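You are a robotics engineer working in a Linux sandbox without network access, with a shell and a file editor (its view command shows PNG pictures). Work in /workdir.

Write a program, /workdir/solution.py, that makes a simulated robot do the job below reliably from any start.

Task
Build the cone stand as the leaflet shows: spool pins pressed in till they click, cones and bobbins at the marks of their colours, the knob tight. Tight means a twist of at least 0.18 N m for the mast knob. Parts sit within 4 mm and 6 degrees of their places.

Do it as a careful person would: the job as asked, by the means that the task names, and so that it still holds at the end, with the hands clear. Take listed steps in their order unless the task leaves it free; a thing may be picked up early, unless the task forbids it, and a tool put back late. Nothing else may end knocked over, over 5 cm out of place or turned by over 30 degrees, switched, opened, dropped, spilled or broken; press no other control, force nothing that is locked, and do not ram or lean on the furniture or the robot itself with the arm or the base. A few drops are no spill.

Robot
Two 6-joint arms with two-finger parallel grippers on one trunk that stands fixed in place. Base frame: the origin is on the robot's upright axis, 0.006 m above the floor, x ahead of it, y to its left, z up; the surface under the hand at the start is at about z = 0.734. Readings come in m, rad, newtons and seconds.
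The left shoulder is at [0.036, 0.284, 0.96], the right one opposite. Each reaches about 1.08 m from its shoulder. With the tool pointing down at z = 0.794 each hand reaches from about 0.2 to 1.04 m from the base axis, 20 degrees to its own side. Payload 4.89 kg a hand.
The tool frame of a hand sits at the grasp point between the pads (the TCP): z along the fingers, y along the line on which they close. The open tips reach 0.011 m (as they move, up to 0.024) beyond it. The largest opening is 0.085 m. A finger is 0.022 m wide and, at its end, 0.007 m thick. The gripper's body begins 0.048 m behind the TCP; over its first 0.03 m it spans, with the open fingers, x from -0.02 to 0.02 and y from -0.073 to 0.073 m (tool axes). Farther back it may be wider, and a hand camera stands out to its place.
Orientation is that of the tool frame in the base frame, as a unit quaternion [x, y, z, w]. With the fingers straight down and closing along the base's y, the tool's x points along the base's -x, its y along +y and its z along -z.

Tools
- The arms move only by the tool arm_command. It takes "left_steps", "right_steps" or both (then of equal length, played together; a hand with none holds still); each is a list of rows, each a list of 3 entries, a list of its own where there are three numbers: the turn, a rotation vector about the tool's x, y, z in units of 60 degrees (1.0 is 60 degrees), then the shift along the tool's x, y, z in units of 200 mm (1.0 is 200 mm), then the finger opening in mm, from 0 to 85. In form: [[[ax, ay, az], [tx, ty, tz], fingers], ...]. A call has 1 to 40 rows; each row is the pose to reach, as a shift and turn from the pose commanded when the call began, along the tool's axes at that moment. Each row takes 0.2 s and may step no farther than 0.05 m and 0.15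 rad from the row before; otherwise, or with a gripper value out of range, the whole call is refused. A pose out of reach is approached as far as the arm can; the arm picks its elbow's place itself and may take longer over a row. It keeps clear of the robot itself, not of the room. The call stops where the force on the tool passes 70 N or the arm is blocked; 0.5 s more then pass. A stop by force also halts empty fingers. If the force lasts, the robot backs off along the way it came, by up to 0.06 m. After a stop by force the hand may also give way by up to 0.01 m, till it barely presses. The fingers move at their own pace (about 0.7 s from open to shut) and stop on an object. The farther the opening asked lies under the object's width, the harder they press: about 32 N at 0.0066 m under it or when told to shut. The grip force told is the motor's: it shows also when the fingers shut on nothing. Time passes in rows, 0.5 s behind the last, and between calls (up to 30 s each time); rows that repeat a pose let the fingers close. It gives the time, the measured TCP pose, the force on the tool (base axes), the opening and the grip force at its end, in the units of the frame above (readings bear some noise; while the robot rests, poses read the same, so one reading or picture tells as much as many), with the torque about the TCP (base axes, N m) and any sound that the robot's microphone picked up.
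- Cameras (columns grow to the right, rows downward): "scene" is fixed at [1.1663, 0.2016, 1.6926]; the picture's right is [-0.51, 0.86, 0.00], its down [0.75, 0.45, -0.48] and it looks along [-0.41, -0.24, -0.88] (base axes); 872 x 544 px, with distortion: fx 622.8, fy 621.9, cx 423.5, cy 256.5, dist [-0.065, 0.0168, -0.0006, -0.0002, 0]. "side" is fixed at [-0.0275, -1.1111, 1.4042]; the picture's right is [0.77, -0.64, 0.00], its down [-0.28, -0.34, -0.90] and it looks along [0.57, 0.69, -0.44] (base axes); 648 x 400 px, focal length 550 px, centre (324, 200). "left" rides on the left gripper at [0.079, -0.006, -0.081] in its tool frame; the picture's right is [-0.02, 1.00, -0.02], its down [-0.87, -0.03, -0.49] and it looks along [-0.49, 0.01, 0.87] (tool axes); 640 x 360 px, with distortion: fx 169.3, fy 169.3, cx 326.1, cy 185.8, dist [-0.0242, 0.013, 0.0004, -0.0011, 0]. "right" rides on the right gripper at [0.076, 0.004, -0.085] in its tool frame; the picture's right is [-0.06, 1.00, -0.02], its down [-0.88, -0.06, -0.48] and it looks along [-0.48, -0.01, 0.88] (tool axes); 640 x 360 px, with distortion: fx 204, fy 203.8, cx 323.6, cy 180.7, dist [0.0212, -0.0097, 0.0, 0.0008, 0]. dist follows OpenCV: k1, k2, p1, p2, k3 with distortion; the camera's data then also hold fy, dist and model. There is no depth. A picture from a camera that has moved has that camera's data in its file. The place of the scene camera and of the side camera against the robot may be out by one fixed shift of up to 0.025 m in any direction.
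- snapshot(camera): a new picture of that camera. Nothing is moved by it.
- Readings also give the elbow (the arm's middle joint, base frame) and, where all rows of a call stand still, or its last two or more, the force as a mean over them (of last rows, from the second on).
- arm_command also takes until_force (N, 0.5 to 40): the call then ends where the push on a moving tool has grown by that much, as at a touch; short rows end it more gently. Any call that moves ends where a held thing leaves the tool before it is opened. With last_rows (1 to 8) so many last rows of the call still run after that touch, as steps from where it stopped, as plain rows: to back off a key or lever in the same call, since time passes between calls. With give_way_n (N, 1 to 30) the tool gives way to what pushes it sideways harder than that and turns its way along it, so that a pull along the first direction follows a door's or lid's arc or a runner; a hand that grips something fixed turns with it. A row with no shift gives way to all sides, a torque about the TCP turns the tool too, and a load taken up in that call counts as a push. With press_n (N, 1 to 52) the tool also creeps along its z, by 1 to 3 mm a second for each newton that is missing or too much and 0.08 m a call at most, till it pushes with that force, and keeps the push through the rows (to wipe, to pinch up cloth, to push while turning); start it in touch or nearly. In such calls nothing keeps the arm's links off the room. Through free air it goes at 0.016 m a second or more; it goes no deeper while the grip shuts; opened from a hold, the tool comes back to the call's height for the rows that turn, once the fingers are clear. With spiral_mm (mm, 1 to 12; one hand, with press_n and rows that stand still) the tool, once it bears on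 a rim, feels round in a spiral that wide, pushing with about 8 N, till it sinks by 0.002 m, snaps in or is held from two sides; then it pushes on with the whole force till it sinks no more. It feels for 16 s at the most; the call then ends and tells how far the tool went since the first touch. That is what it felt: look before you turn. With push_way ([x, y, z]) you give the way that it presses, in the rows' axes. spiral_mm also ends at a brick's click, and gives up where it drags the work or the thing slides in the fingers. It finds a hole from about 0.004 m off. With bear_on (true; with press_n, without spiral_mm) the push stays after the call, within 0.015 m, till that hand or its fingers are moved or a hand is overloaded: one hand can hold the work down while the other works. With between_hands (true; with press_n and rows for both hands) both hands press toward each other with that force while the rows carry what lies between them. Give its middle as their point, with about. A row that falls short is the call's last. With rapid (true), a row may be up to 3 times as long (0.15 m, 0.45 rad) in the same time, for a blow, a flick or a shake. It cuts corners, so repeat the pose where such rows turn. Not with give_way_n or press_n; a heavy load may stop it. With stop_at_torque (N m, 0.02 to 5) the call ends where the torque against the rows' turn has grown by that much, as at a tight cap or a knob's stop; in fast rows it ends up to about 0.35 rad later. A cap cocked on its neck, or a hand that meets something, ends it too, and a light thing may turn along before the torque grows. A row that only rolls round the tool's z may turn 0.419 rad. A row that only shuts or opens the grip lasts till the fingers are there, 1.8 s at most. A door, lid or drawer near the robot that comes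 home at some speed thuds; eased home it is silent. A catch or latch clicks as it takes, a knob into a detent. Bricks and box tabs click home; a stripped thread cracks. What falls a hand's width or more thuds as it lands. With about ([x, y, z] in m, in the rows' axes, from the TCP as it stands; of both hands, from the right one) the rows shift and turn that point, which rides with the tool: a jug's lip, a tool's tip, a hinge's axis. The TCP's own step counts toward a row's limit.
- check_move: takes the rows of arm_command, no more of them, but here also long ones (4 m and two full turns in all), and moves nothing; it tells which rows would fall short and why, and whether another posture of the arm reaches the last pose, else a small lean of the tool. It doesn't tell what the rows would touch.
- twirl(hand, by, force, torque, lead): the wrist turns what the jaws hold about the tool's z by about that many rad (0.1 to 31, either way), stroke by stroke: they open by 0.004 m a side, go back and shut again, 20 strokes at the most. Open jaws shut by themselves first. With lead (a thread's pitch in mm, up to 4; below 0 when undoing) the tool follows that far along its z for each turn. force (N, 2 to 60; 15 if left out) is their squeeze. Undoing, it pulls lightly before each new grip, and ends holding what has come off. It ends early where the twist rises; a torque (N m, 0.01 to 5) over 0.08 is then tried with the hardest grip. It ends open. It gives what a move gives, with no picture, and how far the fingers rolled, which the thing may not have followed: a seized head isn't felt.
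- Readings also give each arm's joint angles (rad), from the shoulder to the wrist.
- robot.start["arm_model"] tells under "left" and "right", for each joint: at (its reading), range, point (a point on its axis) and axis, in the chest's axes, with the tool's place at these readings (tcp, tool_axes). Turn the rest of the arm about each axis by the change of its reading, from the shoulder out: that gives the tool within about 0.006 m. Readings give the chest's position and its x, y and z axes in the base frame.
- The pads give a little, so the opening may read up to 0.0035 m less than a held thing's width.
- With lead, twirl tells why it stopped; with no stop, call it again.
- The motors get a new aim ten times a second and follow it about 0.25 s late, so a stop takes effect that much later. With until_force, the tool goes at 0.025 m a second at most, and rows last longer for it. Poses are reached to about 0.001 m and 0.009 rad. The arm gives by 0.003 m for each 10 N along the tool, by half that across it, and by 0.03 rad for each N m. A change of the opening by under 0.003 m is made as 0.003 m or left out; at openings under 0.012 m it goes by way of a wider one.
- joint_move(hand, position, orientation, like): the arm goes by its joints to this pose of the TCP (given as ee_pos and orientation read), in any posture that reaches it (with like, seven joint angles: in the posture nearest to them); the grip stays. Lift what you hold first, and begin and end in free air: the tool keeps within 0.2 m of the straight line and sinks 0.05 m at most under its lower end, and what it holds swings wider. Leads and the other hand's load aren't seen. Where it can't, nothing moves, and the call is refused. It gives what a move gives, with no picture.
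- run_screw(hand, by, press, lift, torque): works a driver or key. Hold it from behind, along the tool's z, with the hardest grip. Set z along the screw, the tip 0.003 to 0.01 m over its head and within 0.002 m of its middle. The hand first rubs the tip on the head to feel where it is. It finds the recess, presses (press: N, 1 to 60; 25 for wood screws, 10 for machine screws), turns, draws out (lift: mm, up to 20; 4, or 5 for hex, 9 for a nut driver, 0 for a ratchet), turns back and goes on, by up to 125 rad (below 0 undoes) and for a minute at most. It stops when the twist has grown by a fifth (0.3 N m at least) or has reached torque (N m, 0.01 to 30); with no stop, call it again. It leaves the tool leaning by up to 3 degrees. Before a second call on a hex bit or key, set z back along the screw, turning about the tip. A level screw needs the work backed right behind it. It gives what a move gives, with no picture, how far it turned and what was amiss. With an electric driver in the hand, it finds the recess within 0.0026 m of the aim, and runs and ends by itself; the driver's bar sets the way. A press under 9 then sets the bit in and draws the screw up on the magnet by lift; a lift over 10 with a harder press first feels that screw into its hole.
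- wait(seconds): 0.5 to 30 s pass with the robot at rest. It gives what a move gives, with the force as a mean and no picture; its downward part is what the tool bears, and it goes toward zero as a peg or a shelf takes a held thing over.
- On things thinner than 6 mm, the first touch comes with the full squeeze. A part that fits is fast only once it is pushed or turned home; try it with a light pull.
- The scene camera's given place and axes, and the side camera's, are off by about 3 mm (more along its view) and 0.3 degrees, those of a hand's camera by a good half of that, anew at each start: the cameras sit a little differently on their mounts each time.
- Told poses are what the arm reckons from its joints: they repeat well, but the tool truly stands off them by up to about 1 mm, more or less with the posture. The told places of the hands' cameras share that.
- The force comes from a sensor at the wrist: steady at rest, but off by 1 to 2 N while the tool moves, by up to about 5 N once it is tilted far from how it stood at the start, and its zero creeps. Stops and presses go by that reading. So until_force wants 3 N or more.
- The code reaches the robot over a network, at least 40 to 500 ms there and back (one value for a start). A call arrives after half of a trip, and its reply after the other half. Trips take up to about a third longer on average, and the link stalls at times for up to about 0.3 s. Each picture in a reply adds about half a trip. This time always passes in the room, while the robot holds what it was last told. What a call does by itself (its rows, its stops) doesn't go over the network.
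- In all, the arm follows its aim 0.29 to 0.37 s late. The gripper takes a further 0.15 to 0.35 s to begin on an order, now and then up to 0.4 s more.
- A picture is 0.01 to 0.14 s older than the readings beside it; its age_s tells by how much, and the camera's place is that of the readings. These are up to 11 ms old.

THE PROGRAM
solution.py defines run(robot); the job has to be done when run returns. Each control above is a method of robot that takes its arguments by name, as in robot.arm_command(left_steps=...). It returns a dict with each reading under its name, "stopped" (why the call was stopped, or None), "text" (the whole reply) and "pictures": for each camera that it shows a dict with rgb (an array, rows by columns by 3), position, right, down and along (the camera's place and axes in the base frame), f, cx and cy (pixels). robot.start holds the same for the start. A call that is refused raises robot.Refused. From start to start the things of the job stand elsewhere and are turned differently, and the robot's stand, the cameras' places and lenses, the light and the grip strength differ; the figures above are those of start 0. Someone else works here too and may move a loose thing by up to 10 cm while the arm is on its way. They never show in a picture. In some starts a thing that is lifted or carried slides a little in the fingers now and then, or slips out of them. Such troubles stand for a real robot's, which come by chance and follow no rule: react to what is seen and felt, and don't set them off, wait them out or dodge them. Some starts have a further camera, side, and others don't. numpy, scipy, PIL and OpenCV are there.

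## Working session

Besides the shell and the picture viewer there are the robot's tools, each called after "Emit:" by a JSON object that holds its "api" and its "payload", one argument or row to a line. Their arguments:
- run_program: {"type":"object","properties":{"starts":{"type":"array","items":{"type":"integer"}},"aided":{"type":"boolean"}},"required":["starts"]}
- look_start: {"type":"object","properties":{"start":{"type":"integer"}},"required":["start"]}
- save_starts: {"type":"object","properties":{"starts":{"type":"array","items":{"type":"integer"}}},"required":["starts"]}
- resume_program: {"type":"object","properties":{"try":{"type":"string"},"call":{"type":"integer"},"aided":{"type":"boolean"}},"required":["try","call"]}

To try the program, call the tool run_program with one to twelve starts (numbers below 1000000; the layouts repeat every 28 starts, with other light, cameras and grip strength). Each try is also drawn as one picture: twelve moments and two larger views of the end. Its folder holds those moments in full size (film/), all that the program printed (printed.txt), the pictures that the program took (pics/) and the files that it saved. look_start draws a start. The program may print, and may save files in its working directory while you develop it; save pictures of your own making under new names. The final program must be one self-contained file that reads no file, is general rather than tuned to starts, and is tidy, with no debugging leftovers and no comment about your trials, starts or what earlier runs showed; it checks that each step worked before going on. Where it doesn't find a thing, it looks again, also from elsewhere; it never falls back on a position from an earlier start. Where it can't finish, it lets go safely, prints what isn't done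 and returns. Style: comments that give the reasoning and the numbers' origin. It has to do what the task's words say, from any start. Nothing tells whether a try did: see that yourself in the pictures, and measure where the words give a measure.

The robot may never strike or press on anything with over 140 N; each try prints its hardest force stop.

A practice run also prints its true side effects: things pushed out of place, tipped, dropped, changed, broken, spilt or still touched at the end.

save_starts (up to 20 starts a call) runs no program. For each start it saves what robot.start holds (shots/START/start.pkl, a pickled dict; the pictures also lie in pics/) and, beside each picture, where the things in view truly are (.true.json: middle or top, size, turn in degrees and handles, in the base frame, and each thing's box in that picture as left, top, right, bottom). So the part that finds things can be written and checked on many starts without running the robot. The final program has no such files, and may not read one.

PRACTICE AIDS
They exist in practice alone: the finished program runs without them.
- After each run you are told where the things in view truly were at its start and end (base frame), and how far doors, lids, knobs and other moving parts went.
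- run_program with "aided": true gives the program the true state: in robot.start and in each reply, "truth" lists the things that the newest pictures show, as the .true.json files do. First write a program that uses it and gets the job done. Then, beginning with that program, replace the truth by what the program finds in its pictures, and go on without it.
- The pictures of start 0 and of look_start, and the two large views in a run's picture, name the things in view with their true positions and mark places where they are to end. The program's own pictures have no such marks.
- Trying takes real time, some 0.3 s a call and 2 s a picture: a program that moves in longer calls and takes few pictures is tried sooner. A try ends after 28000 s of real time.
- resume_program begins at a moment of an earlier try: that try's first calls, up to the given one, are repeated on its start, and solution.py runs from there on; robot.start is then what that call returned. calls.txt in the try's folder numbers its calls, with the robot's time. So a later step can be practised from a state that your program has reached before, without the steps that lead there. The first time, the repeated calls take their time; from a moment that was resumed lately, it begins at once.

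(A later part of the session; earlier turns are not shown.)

```bash
cd /workdir; sed -n 341,680p dev/src/g_job.py
```

```text
            raise Setback(f"the {missing()[0]} is not to be seen")
        # What is only in the way goes on being avoided where it was last seen.
        for thing in scene.things:
            if thing.lost and thing.local is not None:
                thing.lost, thing.alarms = False, thing.alarms + 1

    def glance(self, arm):
        view = arm.look()
        self.scene.refresh(view)
        return view

    def insist_on_known(self):
        for thing in self.scene.things:
            if thing.lost and thing.local is not None:
                raise Setback(f"the {thing} is not where it was")

    # ------------------------------------------------------------ picking and placing

    def grasp(self, move):
        """Looks at the part from just above it, lowers the fingers round it by feel and shuts them."""
        arm, part, grip, planned = move.arm, move.part, move.grip, move.part.frame
        rise = headroom(part.shape, planned, move.pose, grip)
        arm.opening = min(arm.opening, grip.opening)
        self.travel(arm, raised(move.pose, rise))
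        arm.fingers(grip.opening)
        view = self.glance(arm)
        # A pin is best placed by its rack.
        anchor = part.parent or part
        seen = self.scene.sight(anchor, [view], 1.2)
        anchor.lost |= seen.merit < GONE and seen.share > 0.3 and anchor.alarms < 2
        self.insist_on_known()
        if seen.merit > FOUND and seen.share > 0.3:
            anchor.frame = seen.frame
        pose = arm.unwound(tool_pose(part.frame @ inv(planned) @ tool_frame(move.pose)))
        if arm.feel([raised(pose, rise - HOVER + 8)], pose, 7, 6):
            short = arm.pose[2] - pose[2]
            if short > 2.5:
                self.scene.miss(part, pose)
                arm.lift(rise - short)
                raise Setback(f"the fingers met something {short:.0f} mm short of the {part}")
            # A touch of the tips on the table in the last bit is no harm; they are eased off it.
            arm.feel([], raised(arm.pose, 0.8), 7, 1)
        arm.fingers(0)
        # The pads give, so the opening reads up to 3.5 mm under a held thing's width.
        if abs(arm.width - grip.width) > 4:
            width = arm.width
            self.scene.miss(part, pose)
            arm.fingers(grip.opening)
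            arm.lift(rise)
            raise Setback(f"the fingers shut to {width:.0f} mm on the {part}, not to {grip.width:.0f}")
        return pose, rise

    def pick(self, move):
        arm = move.arm
        pose, rise = self.grasp(move)
        # The pads centre and square the part; along them it stays where it was.
        off = frame(apply(inv(arm.frame), pose[:3]) * (1, 0, 1), (0, arm.pose[4] - pose[4], 0))
        move.part.attach(arm, arm.frame @ off @ inv(move.grip.frame))
        arm.held, arm.grip, self.move = move.part, move.grip, move._replace(pose=pose)
        arm.lift(rise)

    def check_grip(self, arm, view):
        """Sees whether the held part has sagged in the fingers.

        One picture can't tell a slide downward from one along the pads, so the likelier one is
        taken. Only the bar is long enough to show a swing. A bright pin shows too little; see sound_pin.
        """
        part = arm.held
        pivot = view.tool @ frame(pad_middle(arm.width))

        def sagged(values, _=None):
            return frame(-values[0] * UP) @ pivot @ frame((0, values[1], 0), (0, values[2], 0)) @ inv(pivot) @ part.frame

        still, loose = (fit(part.shape, sagged, spread, [view], self.scene.blockers(part), play=0.05)
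                        for spread in ((0.3, 0.3, 1e-4), (5, 0.3, 0.08 if part.kind == "bar" else 1e-4)))
        if part.kind != "pin" and loose.score > max(still.score + 0.15, GONE) and loose.values[0] > -2:
            part.frame = sagged(loose.values)

    def place(self, arm, seat):
        part, scene = arm.held, self.scene
        holding = self.planner.holding_pose(arm, seat)
        if holding is None:
            raise Jam(f"the {part} cannot be brought to its place as it is held")
        turned = inv(seat.frame()) @ tool_frame(holding) @ part.local
        turn = min(symmetries(part.shape, part.kind), key=lambda each: norm((each - turned)[:3, :3]))
        entry = apply(inv(turn), (0, 0, 0))
        shift = np.zeros(3)

        def aim(rise):
            goal = seat.frame(rise) @ turn @ inv(part.local)
            return shifted(arm.unwound(tool_pose(goal, apply(part.local, entry))), shift)

        self.travel(arm, aim(seat.depth + HOVER))
        view = self.glance(arm)
        self.check_grip(arm, view)
        self.insist_on_known()
        # The arm stands up to 1 mm off its told pose; a good view of the foot from here shows by how much.
        seen = scene.sight(scene.foot, [view], 0.4)
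        if seat.base and seen.merit > FOUND and seen.share > 0.4:
            shift = (seen.frame @ inv(scene.foot.frame) @ seat.frame() - seat.frame())[:3, 3]
        pinning = seat.base and part.kind == "pin"
        if pinning:
            self.sound_pin(arm, aim(seat.depth))
        arm.clicked = False
        self.thread_in(arm, seat, aim)
        if pinning and not arm.clicked:
            # Harder than this, a pin only slides through the pads.
            arm.press(aim(0)[2], 24)
        arm.held = None
        seat.fill(part)
        if pinning and arm.clicked:
            seat.clinch()
        arm.fingers(arm.grip.opening)
        arm.lift(headroom(part.shape, part.frame, arm.pose, arm.grip))
        if seat.base:
            self.confirm(seat, self.glance(arm))

    @staticmethod
    def sound_pin(arm, rim):
        """Feels how far a pin has slid in the fingers, by setting it on the boss's top 10 mm beside the hole.

        Its catch is only 11 mm under the rim, so a pin that has sagged would be taken to have missed the hole.
        """
        beside = shifted(rim, 10 * unit((arm.shoulder - rim[:3]) * (1, 1, 0)))
        if not arm.feel([raised(beside, HOVER - 6)], raised(beside, -14), 5, 1.5):
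            arm.lift(14 + HOVER)
            raise Jam("the pin does not meet its boss")
        arm.held.frame = frame((rim[2] - arm.pose[2]) * UP) @ arm.held.frame
        arm.lift(6)

    @staticmethod
    def thread_in(arm, seat, aim):
        """Lowers the held part into its seat by feel; where it stops short, it hops a little aside and tries again."""
        part, home = arm.held, aim(0)
        # Short rows keep a touch light, as the arm runs on for 0.3 s after it.
        pace = max((seat.depth + 16) / 28, 1.2)
        ahead, across = circle(1, 0, count=4)[:2] @ frame(turn=home[3] * UP)[:3, :3].T
        level, centre, dodge, pattern = np.inf, np.zeros(3), np.zeros(3), []
        stops = [aim(seat.depth + 6)]
        while arm.feel(stops, shifted(aim(-10), dodge), 5, pace):
            gap = arm.pose[2] - home[2]
            if gap < seat.threaded:
                return
            if gap < level - 4:
                # The first rim, or a lower one, as the bar meets first the mast's stud and then its tenon.
                level, centre, pattern = gap, dodge, list(search_pattern(ENTRIES[part.kind][2]))
            if not (pattern and seat.base):
                break
            stops = [shifted(aim(level + 3), dodge)]
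            dodge = centre + pattern.pop(0) @ (ahead, across)
            stops.append(shifted(aim(level + 3), dodge))
        gap = arm.pose[2] - home[2]
        arm.lift(seat.depth + HOVER - gap)
        raise Jam(f"the {part} does not get home; it ends {gap:.0f} mm above its seat")

    def press_pin(self, seat):
        """Presses a pin that rests on its catch from above, with the tips of the shut fingers."""
        top = apply(seat.frame(), seat.part.shape.height * UP)
        arm, home = thumb_pose(Relief(self.scene, [seat.part]), self.arms, top)
        self.travel(arm, raised(home, seat.proud + HOVER))
        arm.fingers(0)
        arm.clicked = False
        if arm.feel([], raised(home, -2), 5, 1.5):
            arm.press(home[2], 40)
        arm.lift(home[2] + seat.proud + HOVER - arm.pose[2])
        if not arm.clicked:
            raise seat.lose("does not click")
        seat.clinch()

    def confirm(self, seat, view):
        """Checks in a picture that a part is in its seat, and gives its height above home.

        The bright pins and mast show too little from above; the click and the feel tell for them.
        """
        seen = self.scene.sight(seat.part, [view], (0.4, 0.4, 3, 0.01, 0.005, 0.005))
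        if seat.kind not in POSTS and not (seen.merit > GONE and seat.holds(seen.frame)):
            raise seat.lose("is not to be seen in its seat")
        return (seen.frame - seat.frame())[2, 3]

    def set_down(self, arm):
        """Stands the held part on a free spot of the table, or else puts it back."""
        for spot in self.planner.free_spots(arm.held, arm.pose, arm.held.kind not in POSTS):
            if self.planner.holding_pose(arm, spot) is not None:
                return self.place(arm, spot)
        return self.put_back(arm)

    def put_back(self, arm):
        """Lowers the held part where it was taken, till it bears on something, and lets go."""
        part, pose = arm.held, self.move.pose
        self.travel(arm, raised(pose, 2 * HOVER))
        arm.feel([], raised(pose, -10), 5, 2)
        arm.held, part.lost = None, True
        part.attach(None, part.frame)
        self.scene.miss(part, pose)
        arm.fingers(arm.grip.opening)
        arm.lift(headroom(part.shape, part.frame, arm.pose, arm.grip))

    # ------------------------------------------------------------ the leaflet's steps

    def seats_for(self, kind):
        scene = self.scene

        def seat(base, offset, colour=None):
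            return Seat(kind, base, frame(scene.scale * np.array(offset)), scene.scale, colour)

        pins, masts = ([each.part for each in scene.seats if each.kind == post] for post in POSTS)
        if kind == "bobbin":
            return [seat(scene.foot, (*at, PLATE_TOP), colour) for at, colour in zip(PEGS, self.marks[kind])]
        if kind == "pin":
            return [seat(scene.foot, (*at, PLATE_TOP)) for at in BOSSES]
        if kind == "holder":
            return [seat(pin, (0, 0, BOSS_TOP - PLATE_TOP)) for pin in pins]
        if kind == "cone":
            return [seat(pin, (0, 0, BOSS_TOP + 4 - PLATE_TOP), colour) for pin, colour in zip(pins, self.marks[kind])]
        if kind == "mast":
            return [seat(scene.foot, (*SOCKET, PLATE_TOP))]
        return [seat(masts[0], (0, 0, MAST_SHOULDER + 12 * (kind == "knob")))]

    def advance(self):
        """Brings one part to its seat, or nearer to it. True once no seat is empty."""
        self.find_lost()
        for seat, part in itertools.product(self.scene.seats, self.scene.loose()):
            # What has fallen into its seat stays there. Only the fingers can tell for the faint
            # mast and for a bobbin, whose empty mark looks much like it; these are put in anew.
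            if not seat.part and seat.takes(part) and seat.holds(part.frame) and part.kind not in ("bobbin", "mast"):
                seat.fill(part)
        for seat in self.scene.seats:
            if seat.kind == "pin" and seat.part and seat.proud:
                self.press_pin(seat)
        empty = [seat for seat in self.scene.seats if not seat.part]
        if not empty:
            return True
        if not any(arm.held for arm in self.arms):
            self.jams = 0
            self.pick(self.planner.choose(empty))
        try:
            self.place(self.move.arm, self.move.seat)
        except Jam:
            # After a second jam the part is taken anew, as it may sit otherwise than is believed.
            self.jams += 1
            if self.jams > 1:
                self.set_down(self.move.arm)
            raise
        return False

    def draw_foot_near(self):
        """Slides the foot by its socket where the mast would otherwise stand out of reach."""
        self.find_lost()
        move = None if self.foot_drawn else self.planner.foot_move()
        if move:
            arm, foot = move.arm, move.part
            pose, rise = self.grasp(move)
            goal = tool_pose(move.seat.frame() @ inv(foot.frame) @ tool_frame(pose))
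            goal[3] = pose[3] + wrap(goal[3] - pose[3])
            foot.frame, foot.lost, self.foot_drawn = move.seat.frame(), True, True
            arm.move(np.linspace(pose, goal, 20))
            arm.fingers(move.grip.opening)
            arm.lift(rise)
        return True

    def tighten(self):
        """Screws the knob down; True if it is felt to be tight and seen to be down on the bar."""
        scene, seat = self.scene, self.scene.seats[-1]
        relief = Relief(scene, [each.part for each in scene.seats[-3:]])
        # The pads stay 2.5 mm higher than on the table, so that they never rub on the bar.
        arm, grip, stroke = knob_stroke(relief, self.arms, grips_of("knob", scene.scale), seat.frame(2.5))
        middle = stroke[len(stroke) // 2]
        self.travel(arm, raised(middle, 20 + HOVER))
        arm.fingers(grip.opening)
        self.confirm(seat, self.glance(arm))
        self.insist_on_known()
        blocked = arm.feel([raised(middle, 25)], middle, 7, 5)
        tight = not blocked and Twister(arm, grip, stroke, seat.frame()[:3, 3]).run_down()
        arm.lift(20 + HOVER)
        seat.part.frame = seat.frame(0 if tight else seat.proud / 2)
        if self.confirm(seat, self.glance(arm)) > 3 or not tight:
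            raise Setback("the knob does not get tight")
        seat.clinch()
        return True

    @staticmethod
    def keep_at(step, tries):
        """Repeats a step till it is done; after a setback the next try begins with a new look."""
        reason = "the step does not come to an end"
        for _ in range(tries):
            try:
                if step():
                    return
            except Setback as setback:
                reason = str(setback)
                print("Setback:", reason)
        raise Setback(reason)

    def build(self):
        self.keep_at(self.survey, 3)
        for kind in ENTRIES:
            # The foot is drawn near while it is light, and once the holders are out of its way.
            if kind == "cone":
                self.keep_at(self.draw_foot_near, 3)
            # By now the first pictures are too old to show up a fallen mast or bar.
            if kind == "mast":
                self.keep_at(self.renew_overview, 3)
            seats = self.seats_for(kind)
            self.scene.seats += seats
            self.keep_at(self.advance, 8 + 3 * len(seats))
        self.keep_at(lambda: self.advance() and self.tighten(), 5)

    def withdraw(self):
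        """Puts back whatever is still held and takes both hands away from the table."""
        for arm in self.arms:
            if arm.held:
                self.put_back(arm)
        self.travel(self.arms[0], self.arms[0].rest)
        return True

    def undone(self):
        seats = {seat.part: seat for seat in self.scene.seats}
        parts = [thing for thing in self.scene.things if thing.kind in ENTRIES]
        if not parts:
            return ["no part placed"]
        return [f"{part} not {'driven home' if part in seats else 'placed'}"
                for part in parts if part not in seats or seats[part].proud]


def run(robot):
    builder = Builder(robot)
    for stage in (builder.build, lambda: builder.keep_at(builder.withdraw, 3)):
        try:
            stage()
        except Setback as setback:
            print("Stopped:", setback)
    print("Not done: " + ", ".join(builder.undone()) if builder.undone() else "The cone stand is built.")
```

```bash
cd /workdir; cat dev/src/e_scene.py
```

```text
# ---------------------------------------------------------------- what is where

# What there is to find besides the foot; large and plain things first, as they hide and resemble the small ones.
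TALL_THINGS = [("leaflet", None), ("rack", "wood"), ("mast", None), *[("pin", None)] * 4,
               *[("cone", colour) for colour in ("red", "yellow", "green", "blue")], ("carton", "teal")]
LOW_THINGS = [("bar", None), ("cradle", "wood"), *[("holder", None)] * 4, ("knob", "orange"),
              ("bobbin", "purple"), ("bobbin", "pink")]
# The parts in the leaflet's order. For each: how far above home it first meets what it goes onto or into; how
# near it has to get to count as threaded in; and how far aside it may be and still slip in, by play and chamfers.
ENTRIES = {"bobbin": (21, 11, 1.0), "pin": (16, 13, 2.0), "holder": (59, 25, 2.0), "cone": (55, 12, 3.0),
           "mast": (30, 14, 1.0), "bar": (25, 5, 0.9), "knob": (13, 9.5, 1.0)}
# How far short of home a pin rests on its catch and the knob on the start of its thread.
PROUD = {"pin": 5, "knob": 6}
POSTS = ("pin", "mast")
# The turn after which a thing looks the same again; things not listed are round.
PERIODS = {"foot": 360, "rack": 360, "leaflet": 360, "bar": 180, "cradle": 180, "mast": 180}
# How things may stand, as (lift in mm, pitch and spin in degrees): the bar on its cradle, the mast on the rack's plate.
STANDING = {"bar": [(0, 0, 0), (0, 3, 0), (14, 0, 0), (0, 6, 0)], "mast": [(4, 0, spin) for spin in range(0, 180, 30)]}
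# The other ways in which parts rest, as (pitch, spin, yaw): cone and holder lie on their two widest rims.
# The first way also serves for setting a part down between two grips; for that the bar stands on its end.
FALLEN = {"bobbin": [(90, 0)], "knob": [(90, 0)], "pin": [(90, 0)], "mast": [(90, 90), (90, 0)],
          "holder": [(112, 0), (180, 0)], "cone": [(95.5, 0), (180, 0)], "bar": [(90, 0), (90, 90, 90), (180, 0)]}
# All of the table that the arms can get at, and a strip behind it for what they might bump into.
WORK_AREA = np.array([(450.0, -800.0), (1200.0, 760.0)])
BACKDROP = np.array([(0.0, 0.0), (180.0, 0.0)])
# A sighting's merit is mostly over 0.55 where a thing truly is. A search through clutter gets up to
# about 0.35, and a look at the place that a thing has left stays under 0.2.
FOUND, GONE = 0.46, 0.28

Sighting = namedtuple("Sighting", "merit share frame shape parent", defaults=[None])


class Thing:
    """A thing and where it is believed to be: on the table, or relative to a parent thing or arm."""

    def __init__(self, kind, colour, shape):
        self.kind, self.colour, self.shape = kind, colour, shape
        self.parent = self.local = None
        # Its frame in the scene's earlier views.
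        self.former = None
        self.lost, self.alarms = True, 0
        # Held or just dropped: its frame then marks no obstacle.
        self.airborne = False

    def __str__(self):
        return f"{self.colour} {self.kind}" if self.kind in ("cone", "bobbin") else self.kind

    @property
    def frame(self):
        return self.parent.frame @ self.local if self.parent else self.local

    @frame.setter
    def frame(self, pose):
        self.local = inv(self.parent.frame) @ pose if self.parent else pose

    def attach(self, parent, pose=None):
        """Puts the thing at a pose; without one it is let go where it is, and falls."""
        self.airborne = pose is None or isinstance(parent, Arm)
        pose = self.frame if pose is None else pose
        self.parent = parent
        self.frame = pose

    @property
    def middle(self):
        return apply(self.frame, self.shape.height / 2 * UP)

    @property
    def solids(self):
        return [solid.moved(self.frame) for solid in self.shape.solids]

    def room(self, table):
        """The solids to keep clear of. A lost part may stand anywhere near its last place, even on a boss."""
        solids = [] if self.airborne else self.solids
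        if self.kind in ENTRIES and (self.lost or isinstance(self.parent, Thing) and self.parent.lost):
            levels = table, table + BOSS_TOP + self.shape.height
            solids.append(Solid(np.vstack([circle(110, z, self.middle[:2]) for z in levels])))
        return solids


def upright(pose):
    return tilt(pose) < 30 * DEG


def resting(shape, z, pitch, spin, yaw=0, slope=0.0):
    """The frame of a shape that rests at a height with its middle over the origin."""
    pose = frame(turn=(0, slope, 0)) @ frame(turn=yaw * DEG * UP) @ frame(turn=(0, pitch * DEG, 0))
    pose = pose @ frame(-shape.height / 2 * UP, spin * DEG * UP)
    return frame((z - apply(pose, shape.corners)[:, 2].min()) * UP) @ pose


def extent(shape, pose):
    """How far a shape reaches out from its middle, seen from above."""
    return norm((apply(pose, shape.corners) - apply(pose, shape.height / 2 * UP))[:, :2], axis=1).max()


def freedom(thing, pose, span, propped=False):
    """How far a thing that is believed to be within span mm may be off in x, y, z, yaw, roll and pitch."""
    turn = span / max(extent(thing.shape, pose), 20)
    # The bar may lie on its cradle with one end or both, and a fallen part on anything.
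    lift, slope = (span, turn) if propped or thing.kind == "bar" else (0.1, 1e-4)
    return span, span, lift, turn if thing.kind in PERIODS or not upright(pose) else 1e-4, slope, slope


def convincing(sightings, share=1.0, merit=FOUND):
    """The sightings that pass these marks, with a little more merit the more views show them."""
    return [seen._replace(merit=seen.merit + 0.03 * min(seen.share, 4)) for seen in sightings
            if seen.merit > merit and seen.share > share]


class Seat:
    """Where a part belongs: a frame on a base thing, or without a base a spot on the table."""

    def __init__(self, kind, base, local, scale=1.0, colour=None):
        self.kind, self.colour, self.base, self.local = kind, colour, base, local
        self.depth, self.threaded = scale * np.array(ENTRIES[kind][:2]) if base else (0, 12)
        self.proud = PROUD.get(kind, 0) if base else 0
        self.part = None

    def frame(self, rise=0.0):
        """The part's frame when it is that far short of home."""
        return frame(rise * UP) @ (self.base.frame @ self.local if self.base else self.local)

    def fill(self, part):
        part.attach(self.base, self.frame(self.proud))
        self.part = part

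    def clinch(self):
        """Notes that the part has been driven all the way home."""
        self.proud = 0
        self.fill(self.part)

    def lose(self, reason):
        """Notes that the part is not in the seat after all, and gives the setback to raise."""
        part, self.part = self.part, None
        part.attach(None, part.frame)
        part.lost = True
        return Setback(f"the {part} {reason}")

    def takes(self, thing):
        return thing.kind == self.kind and self.colour in (None, thing.colour)

    def holds(self, pose):
        """Whether a part at this frame is in the seat, well inside the task's 4 mm and 6 degrees."""
        off = inv(self.frame()) @ pose
        askew = abs(wrap(heading(off), np.pi)) if self.kind in PERIODS else 0
        return norm(off[:2, 3]) < 3 and -3 < off[2, 3] < 3 + self.proud and max(tilt(off), askew) < 5 * DEG


class Scene:
    """The things on the table, kept up to date from the pictures."""

    def __init__(self):
        self.table = self.scale = self.foot = None
        self.things, self.seats, self.earlier_views = [], [], []
        # For each failed grasp the hand's pose and the part's supposed tilt, so that the next try differs.
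        self.failures = np.zeros((0, 6))
        # The height up to which a hand has met something unseen on its way.
        self.unsafe = 0.0
        # How many mm the views may disagree by, until the cameras are calibrated.
        self.play = 1.5

    def all(self, kind):
        return [thing for thing in self.things if thing.kind == kind]

    def known(self, but=()):
        return [thing for thing in self.things if not thing.lost and thing not in but]

    def loose(self):
        return [thing for thing in self.known([seat.part for seat in self.seats]) if thing.kind in ENTRIES]

    def blockers(self, thing):
        return [solid for other in self.known([thing]) if other.kind != "carton" for solid in other.solids]

    def miss(self, part, pose):
        """Notes that a hand could not take a part at a pose. For one in the rack, first the rack is looked for."""
        part.lost = self.doubt(part.shape, part.frame) > 0
        (part.parent or part).lost = True
        self.failures = np.vstack([self.failures, (*pose, tilt(part.frame))])

    def doubt(self, shape, pose):
        """What a sighting loses in merit for the grasps that have failed on its like."""
        gaps = norm(self.failures[:, None, :2] - apply(pose, shape.surface)[:, :2], axis=2).min(1)
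        return 0.1 * ((gaps < 8) & (abs(self.failures[:, 5] - tilt(pose)) < 0.5)).sum()

    def sight(self, thing, views, span, pose=None, shape=None):
        """Fits a thing to the views within span (mm, or all six freedoms) of a pose, by default its own."""
        pose, shape = thing.frame if pose is None else pose, shape or thing.shape
        blockers = self.blockers(thing)
        if not len(shape.lines):
            return Sighting(likeness(shape, pose, thing.colour, views, blockers), len(views), pose, shape)
        spread = freedom(thing, pose, span) if np.isscalar(span) else span
        match = fit(shape, lambda values, _: nudged(pose, values), spread, views, blockers,
                    play=self.play if len(views) > 1 else 0.05)
        refined = nudged(pose, match.values)
        alike = likeness(shape, refined, thing.colour, views, blockers)
        # The spots add a little to the edges' score. Without any likeness, as under a glare,
        # clear edges keep a thing from being missed, but are never enough to find it.
        merit = (match.score + 0.4 * min(alike, 0.5)) * np.clip(alike / 0.12, 0, 1)
        return Sighting(max(merit, min(match.score - 0.2, FOUND)), match.share, refined, shape)

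    def find_foot(self, views):
        """Finds the foot, and from it the table's height and the kit's scale."""
        sweep, nominal, found = Sweep(views), foot_shape(1), []
        # The task gives the table at 734 mm, give or take 10, and sizes that differ by some percent.
        for scale, z in itertools.product((0.96, 1.04), (732, 744)):
            for pose in sweep.candidates(WORK_AREA, foot_shape(scale), None, frame(z * UP), np.arange(90) * 4 * DEG, 3):
                match = fit(nominal, lambda values, _: nudged(pose, values[:4]) @ zoom(scale + values[4]),
                            (3, 3, 5, 0.03, 0.025), views, play=self.play)
                found.append((match.score * min(match.share / 2, 1), nudged(pose, match.values[:4]), scale + match.values[4]))
        score, pose, self.scale = max(found, key=lambda entry: entry[0])
        if score < GONE:
            raise Setback("the foot is not to be seen")
        self.table = pose[2, 3]
        self.foot = Thing("foot", None, shapes_of("foot", self.scale)[0])
        self.foot.frame, self.foot.lost = pose, False
        self.things = [self.foot]

    def take_stock(self, inventory, views):
        self.things += [Thing(kind, colour, shapes_of(kind, self.scale)[0]) for kind, colour in inventory]
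        self.find_lost(views, [], everywhere=True)

    def remember(self, views):
        """Keeps views of the whole table, against which a fallen part stands out later."""
        self.earlier_views = views
        for thing in self.things:
            thing.former = thing.frame

    def find_lost(self, views, earlier, everywhere):
        """Gives each lost thing the best place in these views that no known thing takes up."""
        sweep = Sweep(views)
        for thing in self.things:
            if not thing.lost:
                continue
            area = self.area_for(thing, everywhere)
            # A place that another thing has taken is hidden by it.
            guesses = [seen for seen in self.standing_guesses(thing, views, sweep, area) if seen.share > 0.6]
            # At first sight a part is looked for on another face only if no upright one is left.
            if thing.kind in ENTRIES and (thing.local is not None or not guesses):
                guesses += self.fallen_guesses(thing, views, sweep.since(earlier), area)
            merits = [seen.merit - self.doubt(seen.shape, seen.frame) - self.staleness(thing, seen, earlier) for seen in guesses]
            # A doubtful place will do in the last resort.
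            if max(merits, default=0) > (GONE if everywhere else FOUND):
                seen = guesses[np.argmax(merits)]
                unmoved = thing.local is not None and norm((seen.frame - thing.frame)[:3, 3]) < 3
                thing.shape, thing.lost, thing.alarms = seen.shape, False, (thing.alarms + 1) * unmoved
                thing.attach(seen.parent, seen.frame)

    def staleness(self, thing, seen, earlier):
        """What a part's sighting loses in merit because its edges were there before it, on something else."""
        if not earlier or thing.kind not in ENTRIES or norm((seen.frame - thing.former)[:2, 3]) < 8:
            return 0
        return max(self.sight(thing, earlier, 0.5, seen.frame).merit - 0.15, 0)

    def area_for(self, thing, everywhere):
        rack, = self.all("rack")
        if thing.local is None and thing.kind == "mast" and not rack.lost:
            return apply(rack.frame, self.scale * np.array(RACK_MAST))[:2] + np.array([[-70.0], [70.0]])
        if thing.local is None or everywhere:
            return WORK_AREA + BACKDROP * (thing.kind in ("leaflet", "carton"))
        # A co-worker moves things by up to 100 mm.
        return thing.middle[:2] + (130 + max(thing.shape.radius, thing.shape.height)) * np.array([[-1], [1]])

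    def candidates(self, thing, views, sweep, area, shape, rest, period):
        """Rough frames at which a shape may rest in a given way. A step of yaw moves its far end by 7 mm."""
        yaws = np.arange(-period / 2 * DEG, period / 2 * DEG, min(7 / extent(shape, rest), 0.3))
        blockers = self.blockers(thing)
        for pose in sweep.candidates(area, shape, thing.colour, rest, yaws, 12):
            overlap = buried(apply(pose, shape.surface[::3]), blockers, 3).mean()
            if (overlap < 0.1 or thing.kind == "carton") and likeness(shape, pose, thing.colour, views, blockers) > 0.06:
                yield pose

    def standing_guesses(self, thing, views, sweep, area):
        """The sightings of a thing in the rack, at its last place, or as it may stand at the start."""
        rack, = self.all("rack")
        for slot in {"pin": RACK_PINS, "mast": [RACK_MAST]}.get(thing.kind, []) if not rack.lost else []:
            pose = rack.frame @ frame(self.scale * np.array(slot))
            if thing.local is None or norm((pose - thing.frame)[:2, 3]) < 8:
                # Bright metal hardly shows against the rack. A pin is taken to be in its hole till the
                # fingers miss it; the mast, which may also stand beside its socket, has to show faintly.
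                seen = self.sight(thing, views, 0.7, pose)
                if thing.kind == "pin" or seen.merit > GONE:
                    yield seen._replace(merit=max(seen.merit + 0.2, FOUND + 0.05), parent=rack)
        if thing.local is not None and not thing.airborne:
            yield from convincing([self.sight(thing, views, 3)], 0.6)
        # A lone pin is too like the pegs and corners about it; it is only found by what has changed.
        for shape in shapes_of(thing.kind, self.scale) if thing.kind != "pin" else []:
            for lift, pitch, spin in STANDING.get(thing.kind, [(0, 0, 0)]):
                # The leaflet faces the robot.
                period = 360 if pitch else {**PERIODS, "leaflet": 90, "mast": 1}.get(thing.kind, 1)
                poses = self.candidates(thing, views, sweep, area, shape, resting(shape, self.table + lift, pitch, spin), period)
                yield from convincing(self.sight(thing, views, 3, pose, shape) for pose in poses)

    def fallen_guesses(self, thing, views, sweep, area):
        """The sightings of a part that has fallen into a seat, or lies in any way on the table or on other things."""
        shape, blockers = thing.shape, self.blockers(thing)
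        poses = [seat.frame(seat.proud) for seat in self.seats if seat.kind == thing.kind and not seat.part]
        poses = [pose for pose in poses if norm(pose[:2, 3] - thing.middle[:2]) < 15]
        # The steps in the scene are the foot's plate, 14 mm high, and the bosses and the rack, 13 mm more.
        for angles, (lift, rise) in itertools.product([(0, 0), *FALLEN[thing.kind]],
                                                      [*itertools.product((0, PLATE_TOP), (0, 15, -15)), (27, 0)]):
            length = np.ptp(apply(resting(shape, 0, *angles), shape.corners)[:, 0])
            if length > 40 or not rise:
                rest = resting(shape, self.table + lift * self.scale, *angles, slope=rise / (0.75 * length))
                period = 360 if angles[0] % 180 or rise else PERIODS.get(thing.kind, 1)
                poses += [pose for pose in self.candidates(thing, views, sweep, area, shape, rest, period)
                          if not lift or buried(apply(pose, shape.surface) - 5 * UP, blockers, -3).any()]
        for pose in poses:
            level = propped = self.sight(thing, views, 3, pose)
            for _ in range(2):
                if propped.merit > 0.2:
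                    propped = self.sight(thing, views, freedom(thing, pose, 3, propped=True), propped.frame)
            # A fit that is free to tilt gains up to 0.08 from that freedom alone.
            yield from convincing([level, propped._replace(merit=propped.merit - 0.08)], 1, FOUND - 0.12)

    def calibrate(self, arms, views):
        """Finds how each camera truly sits, from the foot seen all round and from the pads in the pictures.

        The told places are off by some 2 mm, more than the fits of the kit allow.
        """
        def place(values, view):
            own = values[5:].reshape(2, 9)[[arm.side for arm in arms].index(view.side)]
            error = view.camera @ inv(frame(own[:3], own[3:6])) @ inv(view.camera)
            return error @ frame(own[6:]) @ nudged(self.foot.frame, values[:4]) @ zoom(self.scale + values[4])

        # The foot's pose and scale; then for each arm the camera's shift and turn and the arm's own error.
        spread = (3, 3, 3, 0.01, 0.01) + (1.7, 1.7, 2.2, 0.003, 0.003, 0.003, 0.4, 0.4, 0.4) * 2
        nominal, blockers = foot_shape(1), self.blockers(self.foot)
        values = fit(nominal, place, spread, views, blockers, roam=0.4, rounds=4).values
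        traces = [Trace(nominal, place, values, view, blockers) for view in views]
        if any(trace.share > 0.5 and trace.agreement().mean() < 0.2 for trace in traces):
            raise Setback("the pictures disagree about the foot's place")
        self.foot.frame = nudged(self.foot.frame, values[:4])
        for arm, own in zip(arms, values[5:].reshape(2, 9)):
            arm.camera_error = arm.camera_error @ frame(own[:3], own[3:6])
            its_views = [view for view in views if view.side == arm.side]
            for view in its_views:
                view.camera = view.camera @ frame(own[:3], own[3:6])
            pads = fit(pad_edges(arm.width), lambda shift, view: view.tool @ frame(shift), (1.5, 1.5, 1.5),
                       [view.without_hand() for view in its_views], play=0.1)
            arm.pad_error = arm.pad_error @ frame(pads.values)
        scale, self.scale, self.table, self.play = self.scale, self.scale + values[4], self.table + values[2], 0.4
        for thing in self.things:
            thing.shape = shapes_of(thing.kind, self.scale)[shapes_of(thing.kind, scale).index(thing.shape)]
        for thing in self.known([self.foot]):
            if thing.parent:
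                thing.local[:3, 3] *= self.scale / scale
            else:
                thing.frame = self.sight(thing, views, 2, frame(values[2] * UP) @ thing.frame).frame

    def refresh(self, view):
        """Marks as lost what should be in plain view in a picture and isn't, or fits far better a little aside.

        After two false alarms a thing is taken to be merely hard to see.
        """
        for thing in self.known():
            if thing.parent or thing.kind == "carton" or thing.alarms >= 2 or norm(thing.middle - view.eye) > 420:
                continue
            seen = self.sight(thing, [view], 0.7)
            if seen.share > (0.25 if thing is self.foot else 0.6) and seen.merit < FOUND + 0.1:
                thing.lost = seen.merit < GONE or self.sight(thing, [view], 4).merit > seen.merit + 0.2

    def colours_of_marks(self, views, places, radius, colours):
        """Which of the colours each of the foot's marks bears."""
        shapes = [Shape(self.scale).mark(circle(radius, PLATE_TOP, at), paint=1) for at in places]
        table = [[likeness(shape, self.foot.frame, colour, views, self.blockers(self.foot)) for colour in colours]
                 for shape in shapes]
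        return [colours[index] for index in linear_sum_assignment(np.array(table), maximize=True)[1]]
```

```bash
cd /workdir; cat dev/src/f_plan.py; cat dev/x_drop.py
```

```text
# ---------------------------------------------------------------- grips and paths

BLOCKED = 100.0


class Relief:
    """Height maps of all that stands on the table, widened by several margins.

    Hands come and go straight up and down, so whatever is above the map is clear all the way.
    """

    CELL = 2
    LOW, SIZE = np.array([100, -1100]), (700, 1100)

    def __init__(self, scene, meant=()):
        """The things that are meant to be close to the hand count only with the tightest margin."""
        self.table, self.failures, self.unsafe = scene.table, scene.failures, scene.unsafe
        standing = [thing for thing in scene.things if thing.local is not None]
        others = self.tops([thing for thing in standing if thing not in meant])
        every = np.maximum(others, self.tops([thing for thing in standing if thing in meant]))
        self.maps = [self.widened(every, 4), self.widened(others, 10), self.widened(others, 20)]
        coarse = every.reshape(self.SIZE[0] // 5, 5, -1, 5).max((1, 3))
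        self.arm_maps = [self.domed(coarse, Limb.GIRTH + margin) for margin in (8, 30)]

    def tops(self, things):
        heights = np.full(self.SIZE, self.table, np.float32)
        for solid in [solid for thing in things for solid in thing.room(self.table)]:
            low, high = (np.clip(self.cells(extreme), 0, self.SIZE)
                         for extreme in (solid.corners.min(0), solid.corners.max(0) + self.CELL))
            window = np.s_[low[0]:high[0], low[1]:high[1]]
            places = self.LOW + self.CELL * np.moveaxis(np.mgrid[window], 0, -1)
            slope = solid.planes[:, 2] + 1e-9
            crossing = -(places @ solid.planes[:, :2].T + solid.planes[:, 3]) / slope
            top, bottom = crossing[..., slope > 0].min(-1), crossing[..., slope < 0].max(-1)
            heights[window] = np.maximum(heights[window], np.where(top >= bottom, top, 0))
        return heights

    def widened(self, heights, margin):
        size = 2 * margin // self.CELL + 1
        return cv2.dilate(heights, cv2.getStructuringElement(cv2.MORPH_ELLIPSE, (size, size)))

    def domed(self, heights, radius):
        """How low the middle of a ball may come."""
        steps = 5 * self.CELL * np.arange(-9, 10)
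        room = radius ** 2 - steps[:, None] ** 2 - steps ** 2
        return ndimage.grey_dilation(heights, footprint=room > 0, structure=np.sqrt(np.maximum(room, 0)))

    def cells(self, points):
        return ((points[..., :2] - self.LOW) / self.CELL + 0.5).astype(int)

    def room(self, points, maps):
        """For each map and each row of points, by how much the lowest point clears the map."""
        i, j = np.moveaxis(self.cells(points) // (self.SIZE[0] // len(maps[0])), -1, 0)
        index = np.ravel_multi_index((i, j), maps[0].shape, mode="clip")
        return np.array([(points[..., 2] - heights.ravel()[index]).min(-1) for heights in maps]).T

    def arm_cost(self, arm, poses):
        return (self.room(arm.bones(poses), self.arm_maps) < 0) @ (BLOCKED, 0.6)

    def grip_cost(self, arm, poses, grip):
        """The pads may come within a millimetre of what is under them; the rest of the hand wants more room."""
        pads, rest = (self.room(carried(poses, points), self.maps) for points in arm.hand_points(grip.opening, round(grip.width)))
        change = poses[:, None] - self.failures[:, :5]
        repeats = ((norm(change[..., :3], axis=2) < 25) & (abs(wrap(change[..., 3], np.pi)) < 0.5)).sum(1)
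        return ((pads < (0.8, -8, -16)) | (rest < (3, 9, 18))) @ (BLOCKED, 1.2, 0.3) + self.arm_cost(arm, poses) + 1.5 * repeats

    def travel_cost(self, arm, poses):
        opening = round(arm.width if arm.held else arm.opening)
        load = [apply(arm.held.local, arm.held.shape.surface)] if arm.held else []
        points = carried(poses, np.vstack([*arm.hand_points(opening, opening), *load]))
        lowest = points[..., 2].min(1)
        # A co-worker may have put a cone in the way of a hand that has not looked yet, so it had better pass higher.
        low = 0.1 * (lowest < self.table + 125) * (not load) + (lowest < self.unsafe)
        return (self.room(points, self.maps) < (3, 10, 20)) @ (BLOCKED, 4, 1) + self.arm_cost(arm, poses) + low


def route(relief, arm, goal):
    """The poses that take a hand up, across and down to a goal, at the lowest height that is well clear."""
    start, options = arm.pose, []
    for height in np.arange(max(start[2], goal[2]), max(start[2], goal[2], 1150) + 1, 30):
        corners = [start, raised(start, height - start[2]), raised(goal, height - goal[2]), goal]
        legs = [arm.drawn_in(straight(a, b, 30 if index != 1 else 12)) for index, (a, b) in enumerate(zip(corners, corners[1:]))]
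        costs = [relief.travel_cost(arm, leg) for leg in legs]
        # Straight above its ends the way is as clear as they are.
        for cost, leg, end in zip(costs[::2], legs[::2], (start, goal)):
            cost[norm(leg[:, :2] - end[:2], axis=1) < 1] = 0
        options.append((np.concatenate(costs).sum() + height / 300, corners))
        if np.concatenate(costs).sum() == 0:
            break
    cost, corners = min(options, key=lambda option: option[0])
    if cost > BLOCKED:
        raise Setback(f"there is no clear way for the {arm.side} hand")
    if arm.held:
        # A part is carried low as far as the way is clear, since from higher up it would bounce and roll away.
        way, rise = straight(start, raised(goal, start[2] - goal[2]), 12), corners[1][2] - start[2]
        costs = sum(relief.travel_cost(arm, arm.drawn_in(raised(way, by))) for by in np.arange(0, rise + 1, 30))
        for climb in way[np.cumsum(costs) == 0][-2:-1]:
            corners[1:2] = climb, raised(climb, rise)
    poses = []
    for a, b in zip(corners, corners[1:]):
        if abs(b - a).max() > 0.01:
            # The arm follows 0.3 s late; a pause at each corner keeps it from cutting across.
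            poses += [*straight(a, b, 34), b]
    return arm.drawn_in(np.array(poses or [goal]))


Grip = namedtuple("Grip", "frame width opening cost")
# For each kind: the heights of the pads' lowest corner on the part, the best first; the largest
# lean in degrees; and where along or round the part the pads may sit, as (x, y, turn in degrees).
GRIP_CHOICES = {
    "bobbin": ((2,), 36, [(0, 0, 0)]),
    "knob": ((2,), 36, [(0, 0, 0)]),
    "pin": ((45, 35, 54), 60, [(0, 0, 0)]),
    "holder": ((9, 13, 19), 48, [(0, 0, 0)]),
    "cone": ((62, 70, 52), 48, [(0, 0, 0)]),
    "mast": ((125, 105, 140), 60, [(0, 0, 0), (0, 0, 90)]),
    "bar": ((2, 4.5), 42, [(x, 0, 0) for x in (0, -60, 60, -100, 100)]),
    "foot": ((20,), 36, [(*SOCKET, 0), (*SOCKET, 90)]),
}
# The part's axis crosses the pads this far behind their tips.
PAD_DEPTH = 10
# A hand waits this far above a part or a seat's mouth while it looks.
HOVER = 24


def pad_drop(lean):
    """How far the pads' lowest corner is below the point at which they hold a part; they are 22 mm wide."""
    return 11 * abs(np.sin(lean)) + PAD_DEPTH * np.cos(lean)


def pad_middle(width):
    return (tip_length(width) - PAD_DEPTH) * UP


@lru_cache(maxsize=None)
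def grips_of(kind, scale, fallen=False):
    """The ways to hold a part, each with the tool's frame in the part's."""
    heights, largest, sites = GRIP_CHOICES[kind]
    shape, holds, grips = shapes_of(kind, scale)[0], [], []
    for (rank, height), lean, (x, y, turn) in itertools.product(enumerate(heights), range(-largest, largest + 1, 6), sites):
        # Upright and central grips are the surest. A lean that lowers the camera also spoils its view.
        holds.append((tool_frame(np.array([x * scale, y * scale, height * scale + pad_drop(lean * DEG), turn * DEG, lean * DEG])),
                      3 * (lean / largest) ** 2 + max(lean, 0) / 100 + 0.15 * rank + abs(x) / 10))
    # A lying part is taken with a lean one way and stood up with a lean the other way. The pads go as low
    # as they can, or a little less where the part is seen too deep in what it lies on.
    rests = [resting(shape, 0, *angles) for angles in FALLEN[kind] if fallen]
    levels = [6 * scale] if kind == "bar" else [height * scale + pad_drop(45 * DEG) for height in heights]
    for rest, level, lean, turn in itertools.product(rests, levels, range(-72, 49, 8), (0, 180)):
        x, y, z = apply(rest, level * UP)
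        for rank, height in enumerate(sorted({max(z, gap + pad_drop(lean * DEG)) for gap in (1.1, 2.6)})):
            hold = inv(rest) @ tool_frame(np.array([x, y, height, turn * DEG, lean * DEG]))
            holds.append((hold, 2 * rank + (lean / 60) ** 2 + min((tool_pose(hold)[4] / (60 * DEG)) ** 2, 2)))
    for hold, cost in holds:
        x, y, z = apply(inv(hold), shape.surface).T
        width = 2 * abs(y[(abs(x) < 11) & (z < PAD_DEPTH) & (z > PAD_DEPTH - 37)]).max(initial=3.9 * scale)
        grips.append(Grip(hold @ frame(-pad_middle(width)), width, 2 * round(width / 2) + 14, cost))
    return grips


def symmetries(shape, kind):
    """The turns of a part that change nothing; bobbins, knob and pins are also the same at both ends."""
    spins = [frame(turn=spin * DEG * UP) for spin in range(0, 360, PERIODS.get(kind, 15))]
    flip = frame(shape.height * UP, (0, np.pi, 0))
    return np.array(spins + [flip @ spin for spin in spins if kind in ("bobbin", "knob", "pin")])


def headroom(shape, place, pose, grip):
    """The rise that takes the finger tips from a grip to HOVER above the part's top."""
    lowest = apply(tool_frame(pose), pad_middle(grip.width))[2] - pad_drop(pose[4])
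    return apply(place, shape.corners)[:, 2].max() - lowest + HOVER


def stations(relief, arm, part, grips, place, depth=0.0):
    """For each grip, the cost and the hand's pose of the best way to hold a part at a place and rise above it."""
    places = place @ symmetries(part.shape, part.kind)
    costs, best = np.full(len(grips), 2 * BLOCKED), np.zeros((len(grips), 5))
    for index, grip in enumerate(grips):
        frames = places @ grip.frame
        poses = arm.unwound(tool_pose(frames[(abs(frames[:, 2, 1]) < 0.2) & (frames[:, 2, 2] < -0.2)], pad_middle(grip.width)))
        if len(poses):
            rise = max(headroom(part.shape, place, poses[0], grip), depth + HOVER)
            poses = poses[arm.reaches(poses) & arm.reaches(raised(poses, rise))]
        if len(poses):
            spare, roll, _ = arm.posture(raised(poses, rise))
            cost = relief.grip_cost(arm, poses, grip) + np.maximum(30 - spare, 0) / 40 + 0.05 * abs(roll)
            costs[index], best[index] = cost.min(), poses[cost.argmin()]
    return costs, best


def knob_stroke(relief, arms, grips, place):
    """The arm, grip and poses of the best stroke that turns the knob clockwise, seen from above.

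    Where the knob is too far for an upright hand, the hand leans and swings round the knob's axis.
    """
    step, options = 7 * DEG, []
    spins = np.array([frame(turn=spin * UP) for spin in np.arange(0, 2 * np.pi, step)])
    for arm, grip in itertools.product(arms, grips):
        poses = arm.unwound(tool_pose(place @ spins @ grip.frame))
        poses = poses[np.argsort(-poses[:, 3])]
        good = arm.reaches(raised(poses, 10), 15) & (relief.grip_cost(arm, poses, grip) < 1)
        for span, in ndimage.find_objects(ndimage.label(good)[0]):
            # Each stroke that a revolution takes counts as much as a lean of 20 degrees.
            options.append((2 * np.pi / (np.ptp(poses[span, 3]) + 1e-3) + grip.cost, arm, grip, poses[span]))
    if not options or min(option[0] for option in options) > 15:
        raise Setback("no hand can turn the knob")
    return min(options, key=lambda option: option[0])[1:]


def thumb_pose(relief, arms, point):
    """The arm and pose, as upright as its reach allows, that put the shut fingers' tips on a point."""
    poses = np.array([(*point, yaw * DEG, lean * DEG) for yaw in range(0, 360, 15) for lean in range(-40, 41, 4)])
    poses[:, :3] -= tip_length(0) * tool_axes(poses)[..., 2]
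    options = []
    for arm in arms:
        own = arm.unwound(poses)
        # The room is checked 12 mm higher, where a leaning tip's low corner clears what it is to press.
        costs = relief.grip_cost(arm, raised(own, 12), Grip(None, 0, 0, 0)) + BLOCKED * ~arm.reaches(raised(own, HOVER))
        costs += 10 * abs(own[:, 4]) + 0.05 * abs(own[:, 3] - arm.pose[3]) + norm(point - arm.pose[:3]) / 1000
        options.append((costs.min(), arm, own[costs.argmin()]))
    if min(option[0] for option in options) > BLOCKED:
        raise Setback("no hand can press the pin from above")
    return min(options, key=lambda option: option[0])[1:]


def vantage(relief, arm, target, yaw, lean, distance):
    """A clear pose within reach from which the camera looks at a target past the finger tips."""
    pose = np.r_[target, yaw, lean]
    sight = np.array([-np.sin(16 * DEG), 0, np.cos(16 * DEG)])
    pose[:3] -= tool_axes(pose) @ (arm.mount[:3, 3] + distance * sight)
    poses = arm.drawn_in(np.array([raised(pose, rise) for rise in range(0, 240, 20)]))
    poses = arm.unwound(poses)
    return poses[np.argmin(np.floor(relief.travel_cost(arm, poses)) + 2 * BLOCKED * ~arm.reaches(poses, 0))]



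_P = dict(bobbin=.3, pin=.3, holder=.3, cone=.2, mast=.8, bar=.8, knob=.3)
_DROPPED = []; _DICE = []
_travel = Builder.travel
def _t(b, arm, goal):
    part = arm.held
    if not _DICE: _DICE.append(np.random.default_rng(int(abs(arm.mount).sum() * 1e6)))
    if part and part not in _DROPPED:
        _DROPPED.append(part)
        if _DICE[0].random() < _P[part.kind]:
            poses = route(Relief(b.scene), arm, goal); k = _DICE[0].integers(1, max(len(poses) - 2, 2))
            arm.move(poses[:k]); _log('DROP', part, 'row', k, len(poses), part.middle.round() - (0, 0, b.scene.table))
            arm.held = None; arm.opening = min(arm.grip.opening + 16, 85); arm.move([*poses[k:k + 3], poses[min(k + 2, len(poses) - 1)]]); arm.lift(40); arm.held = part
            arm.fingers(0)
    return _travel(b, arm, goal)
Builder.travel = _t
_keep_at = Builder.keep_at
def _k(step, tries):
    b = _B[0]
    if getattr(step, '__name__', '') != 'advance': return _keep_at(step, tries)
    bad = 0
    for _ in range(40):
        try:
            if step(): return
            bad = 0
        except Setback as e:
            bad += 3 if 'to be seen' in str(e) else 1
            if bad > 6 and not any(a.held for a in b.arms):
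                bad = 0; S = b.scene; gone = [t for t in S.things if t.lost and t.kind in ENTRIES] or [b.move.part]
                _log('GIVEUP', *gone); print('GIVEUP', *gone)
                for t in gone:
                    if t.kind in ('mast', 'knob'): raise
                    S.things.remove(t)
                    for s in [s for s in S.seats if not s.part and s.takes(t)][:1]: S.seats.remove(s)
Builder.keep_at = staticmethod(_k)
def _play(b):
    S = b.scene; bar = [s.part for s in S.seats if s.kind == 'bar' and s.part]
    for bar in bar:
        P = S.foot.frame @ frame(S.scale * np.r_[SOCKET, PLATE_TOP + MAST_SHOULDER + 2])
        start, end = apply(P, [(-110, -38, 0), (-110, 12, 0)])
        arm, home = thumb_pose(Relief(S, [bar]), b.arms, start)
        b.travel(arm, raised(home, 50)); arm.fingers(0); arm.feel([], home, 5, 4)
        arm.feel([], shifted(home, end - start), 3.5, 1.5); arm.fingers(0); arm.lift(50); arm.fingers(60); v = arm.look()
        x = S.sight(bar, [v], (1, 1, 1, .08, .01, .01)); x = S.sight(bar, [v], (1, 1, 1, .02, .01, .01), x.frame)
        _log('PLAY %.1f m%.2f' % (heading(inv(bar.frame) @ x.frame) / DEG, x.merit))
    return True
Builder.tighten = _play
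```

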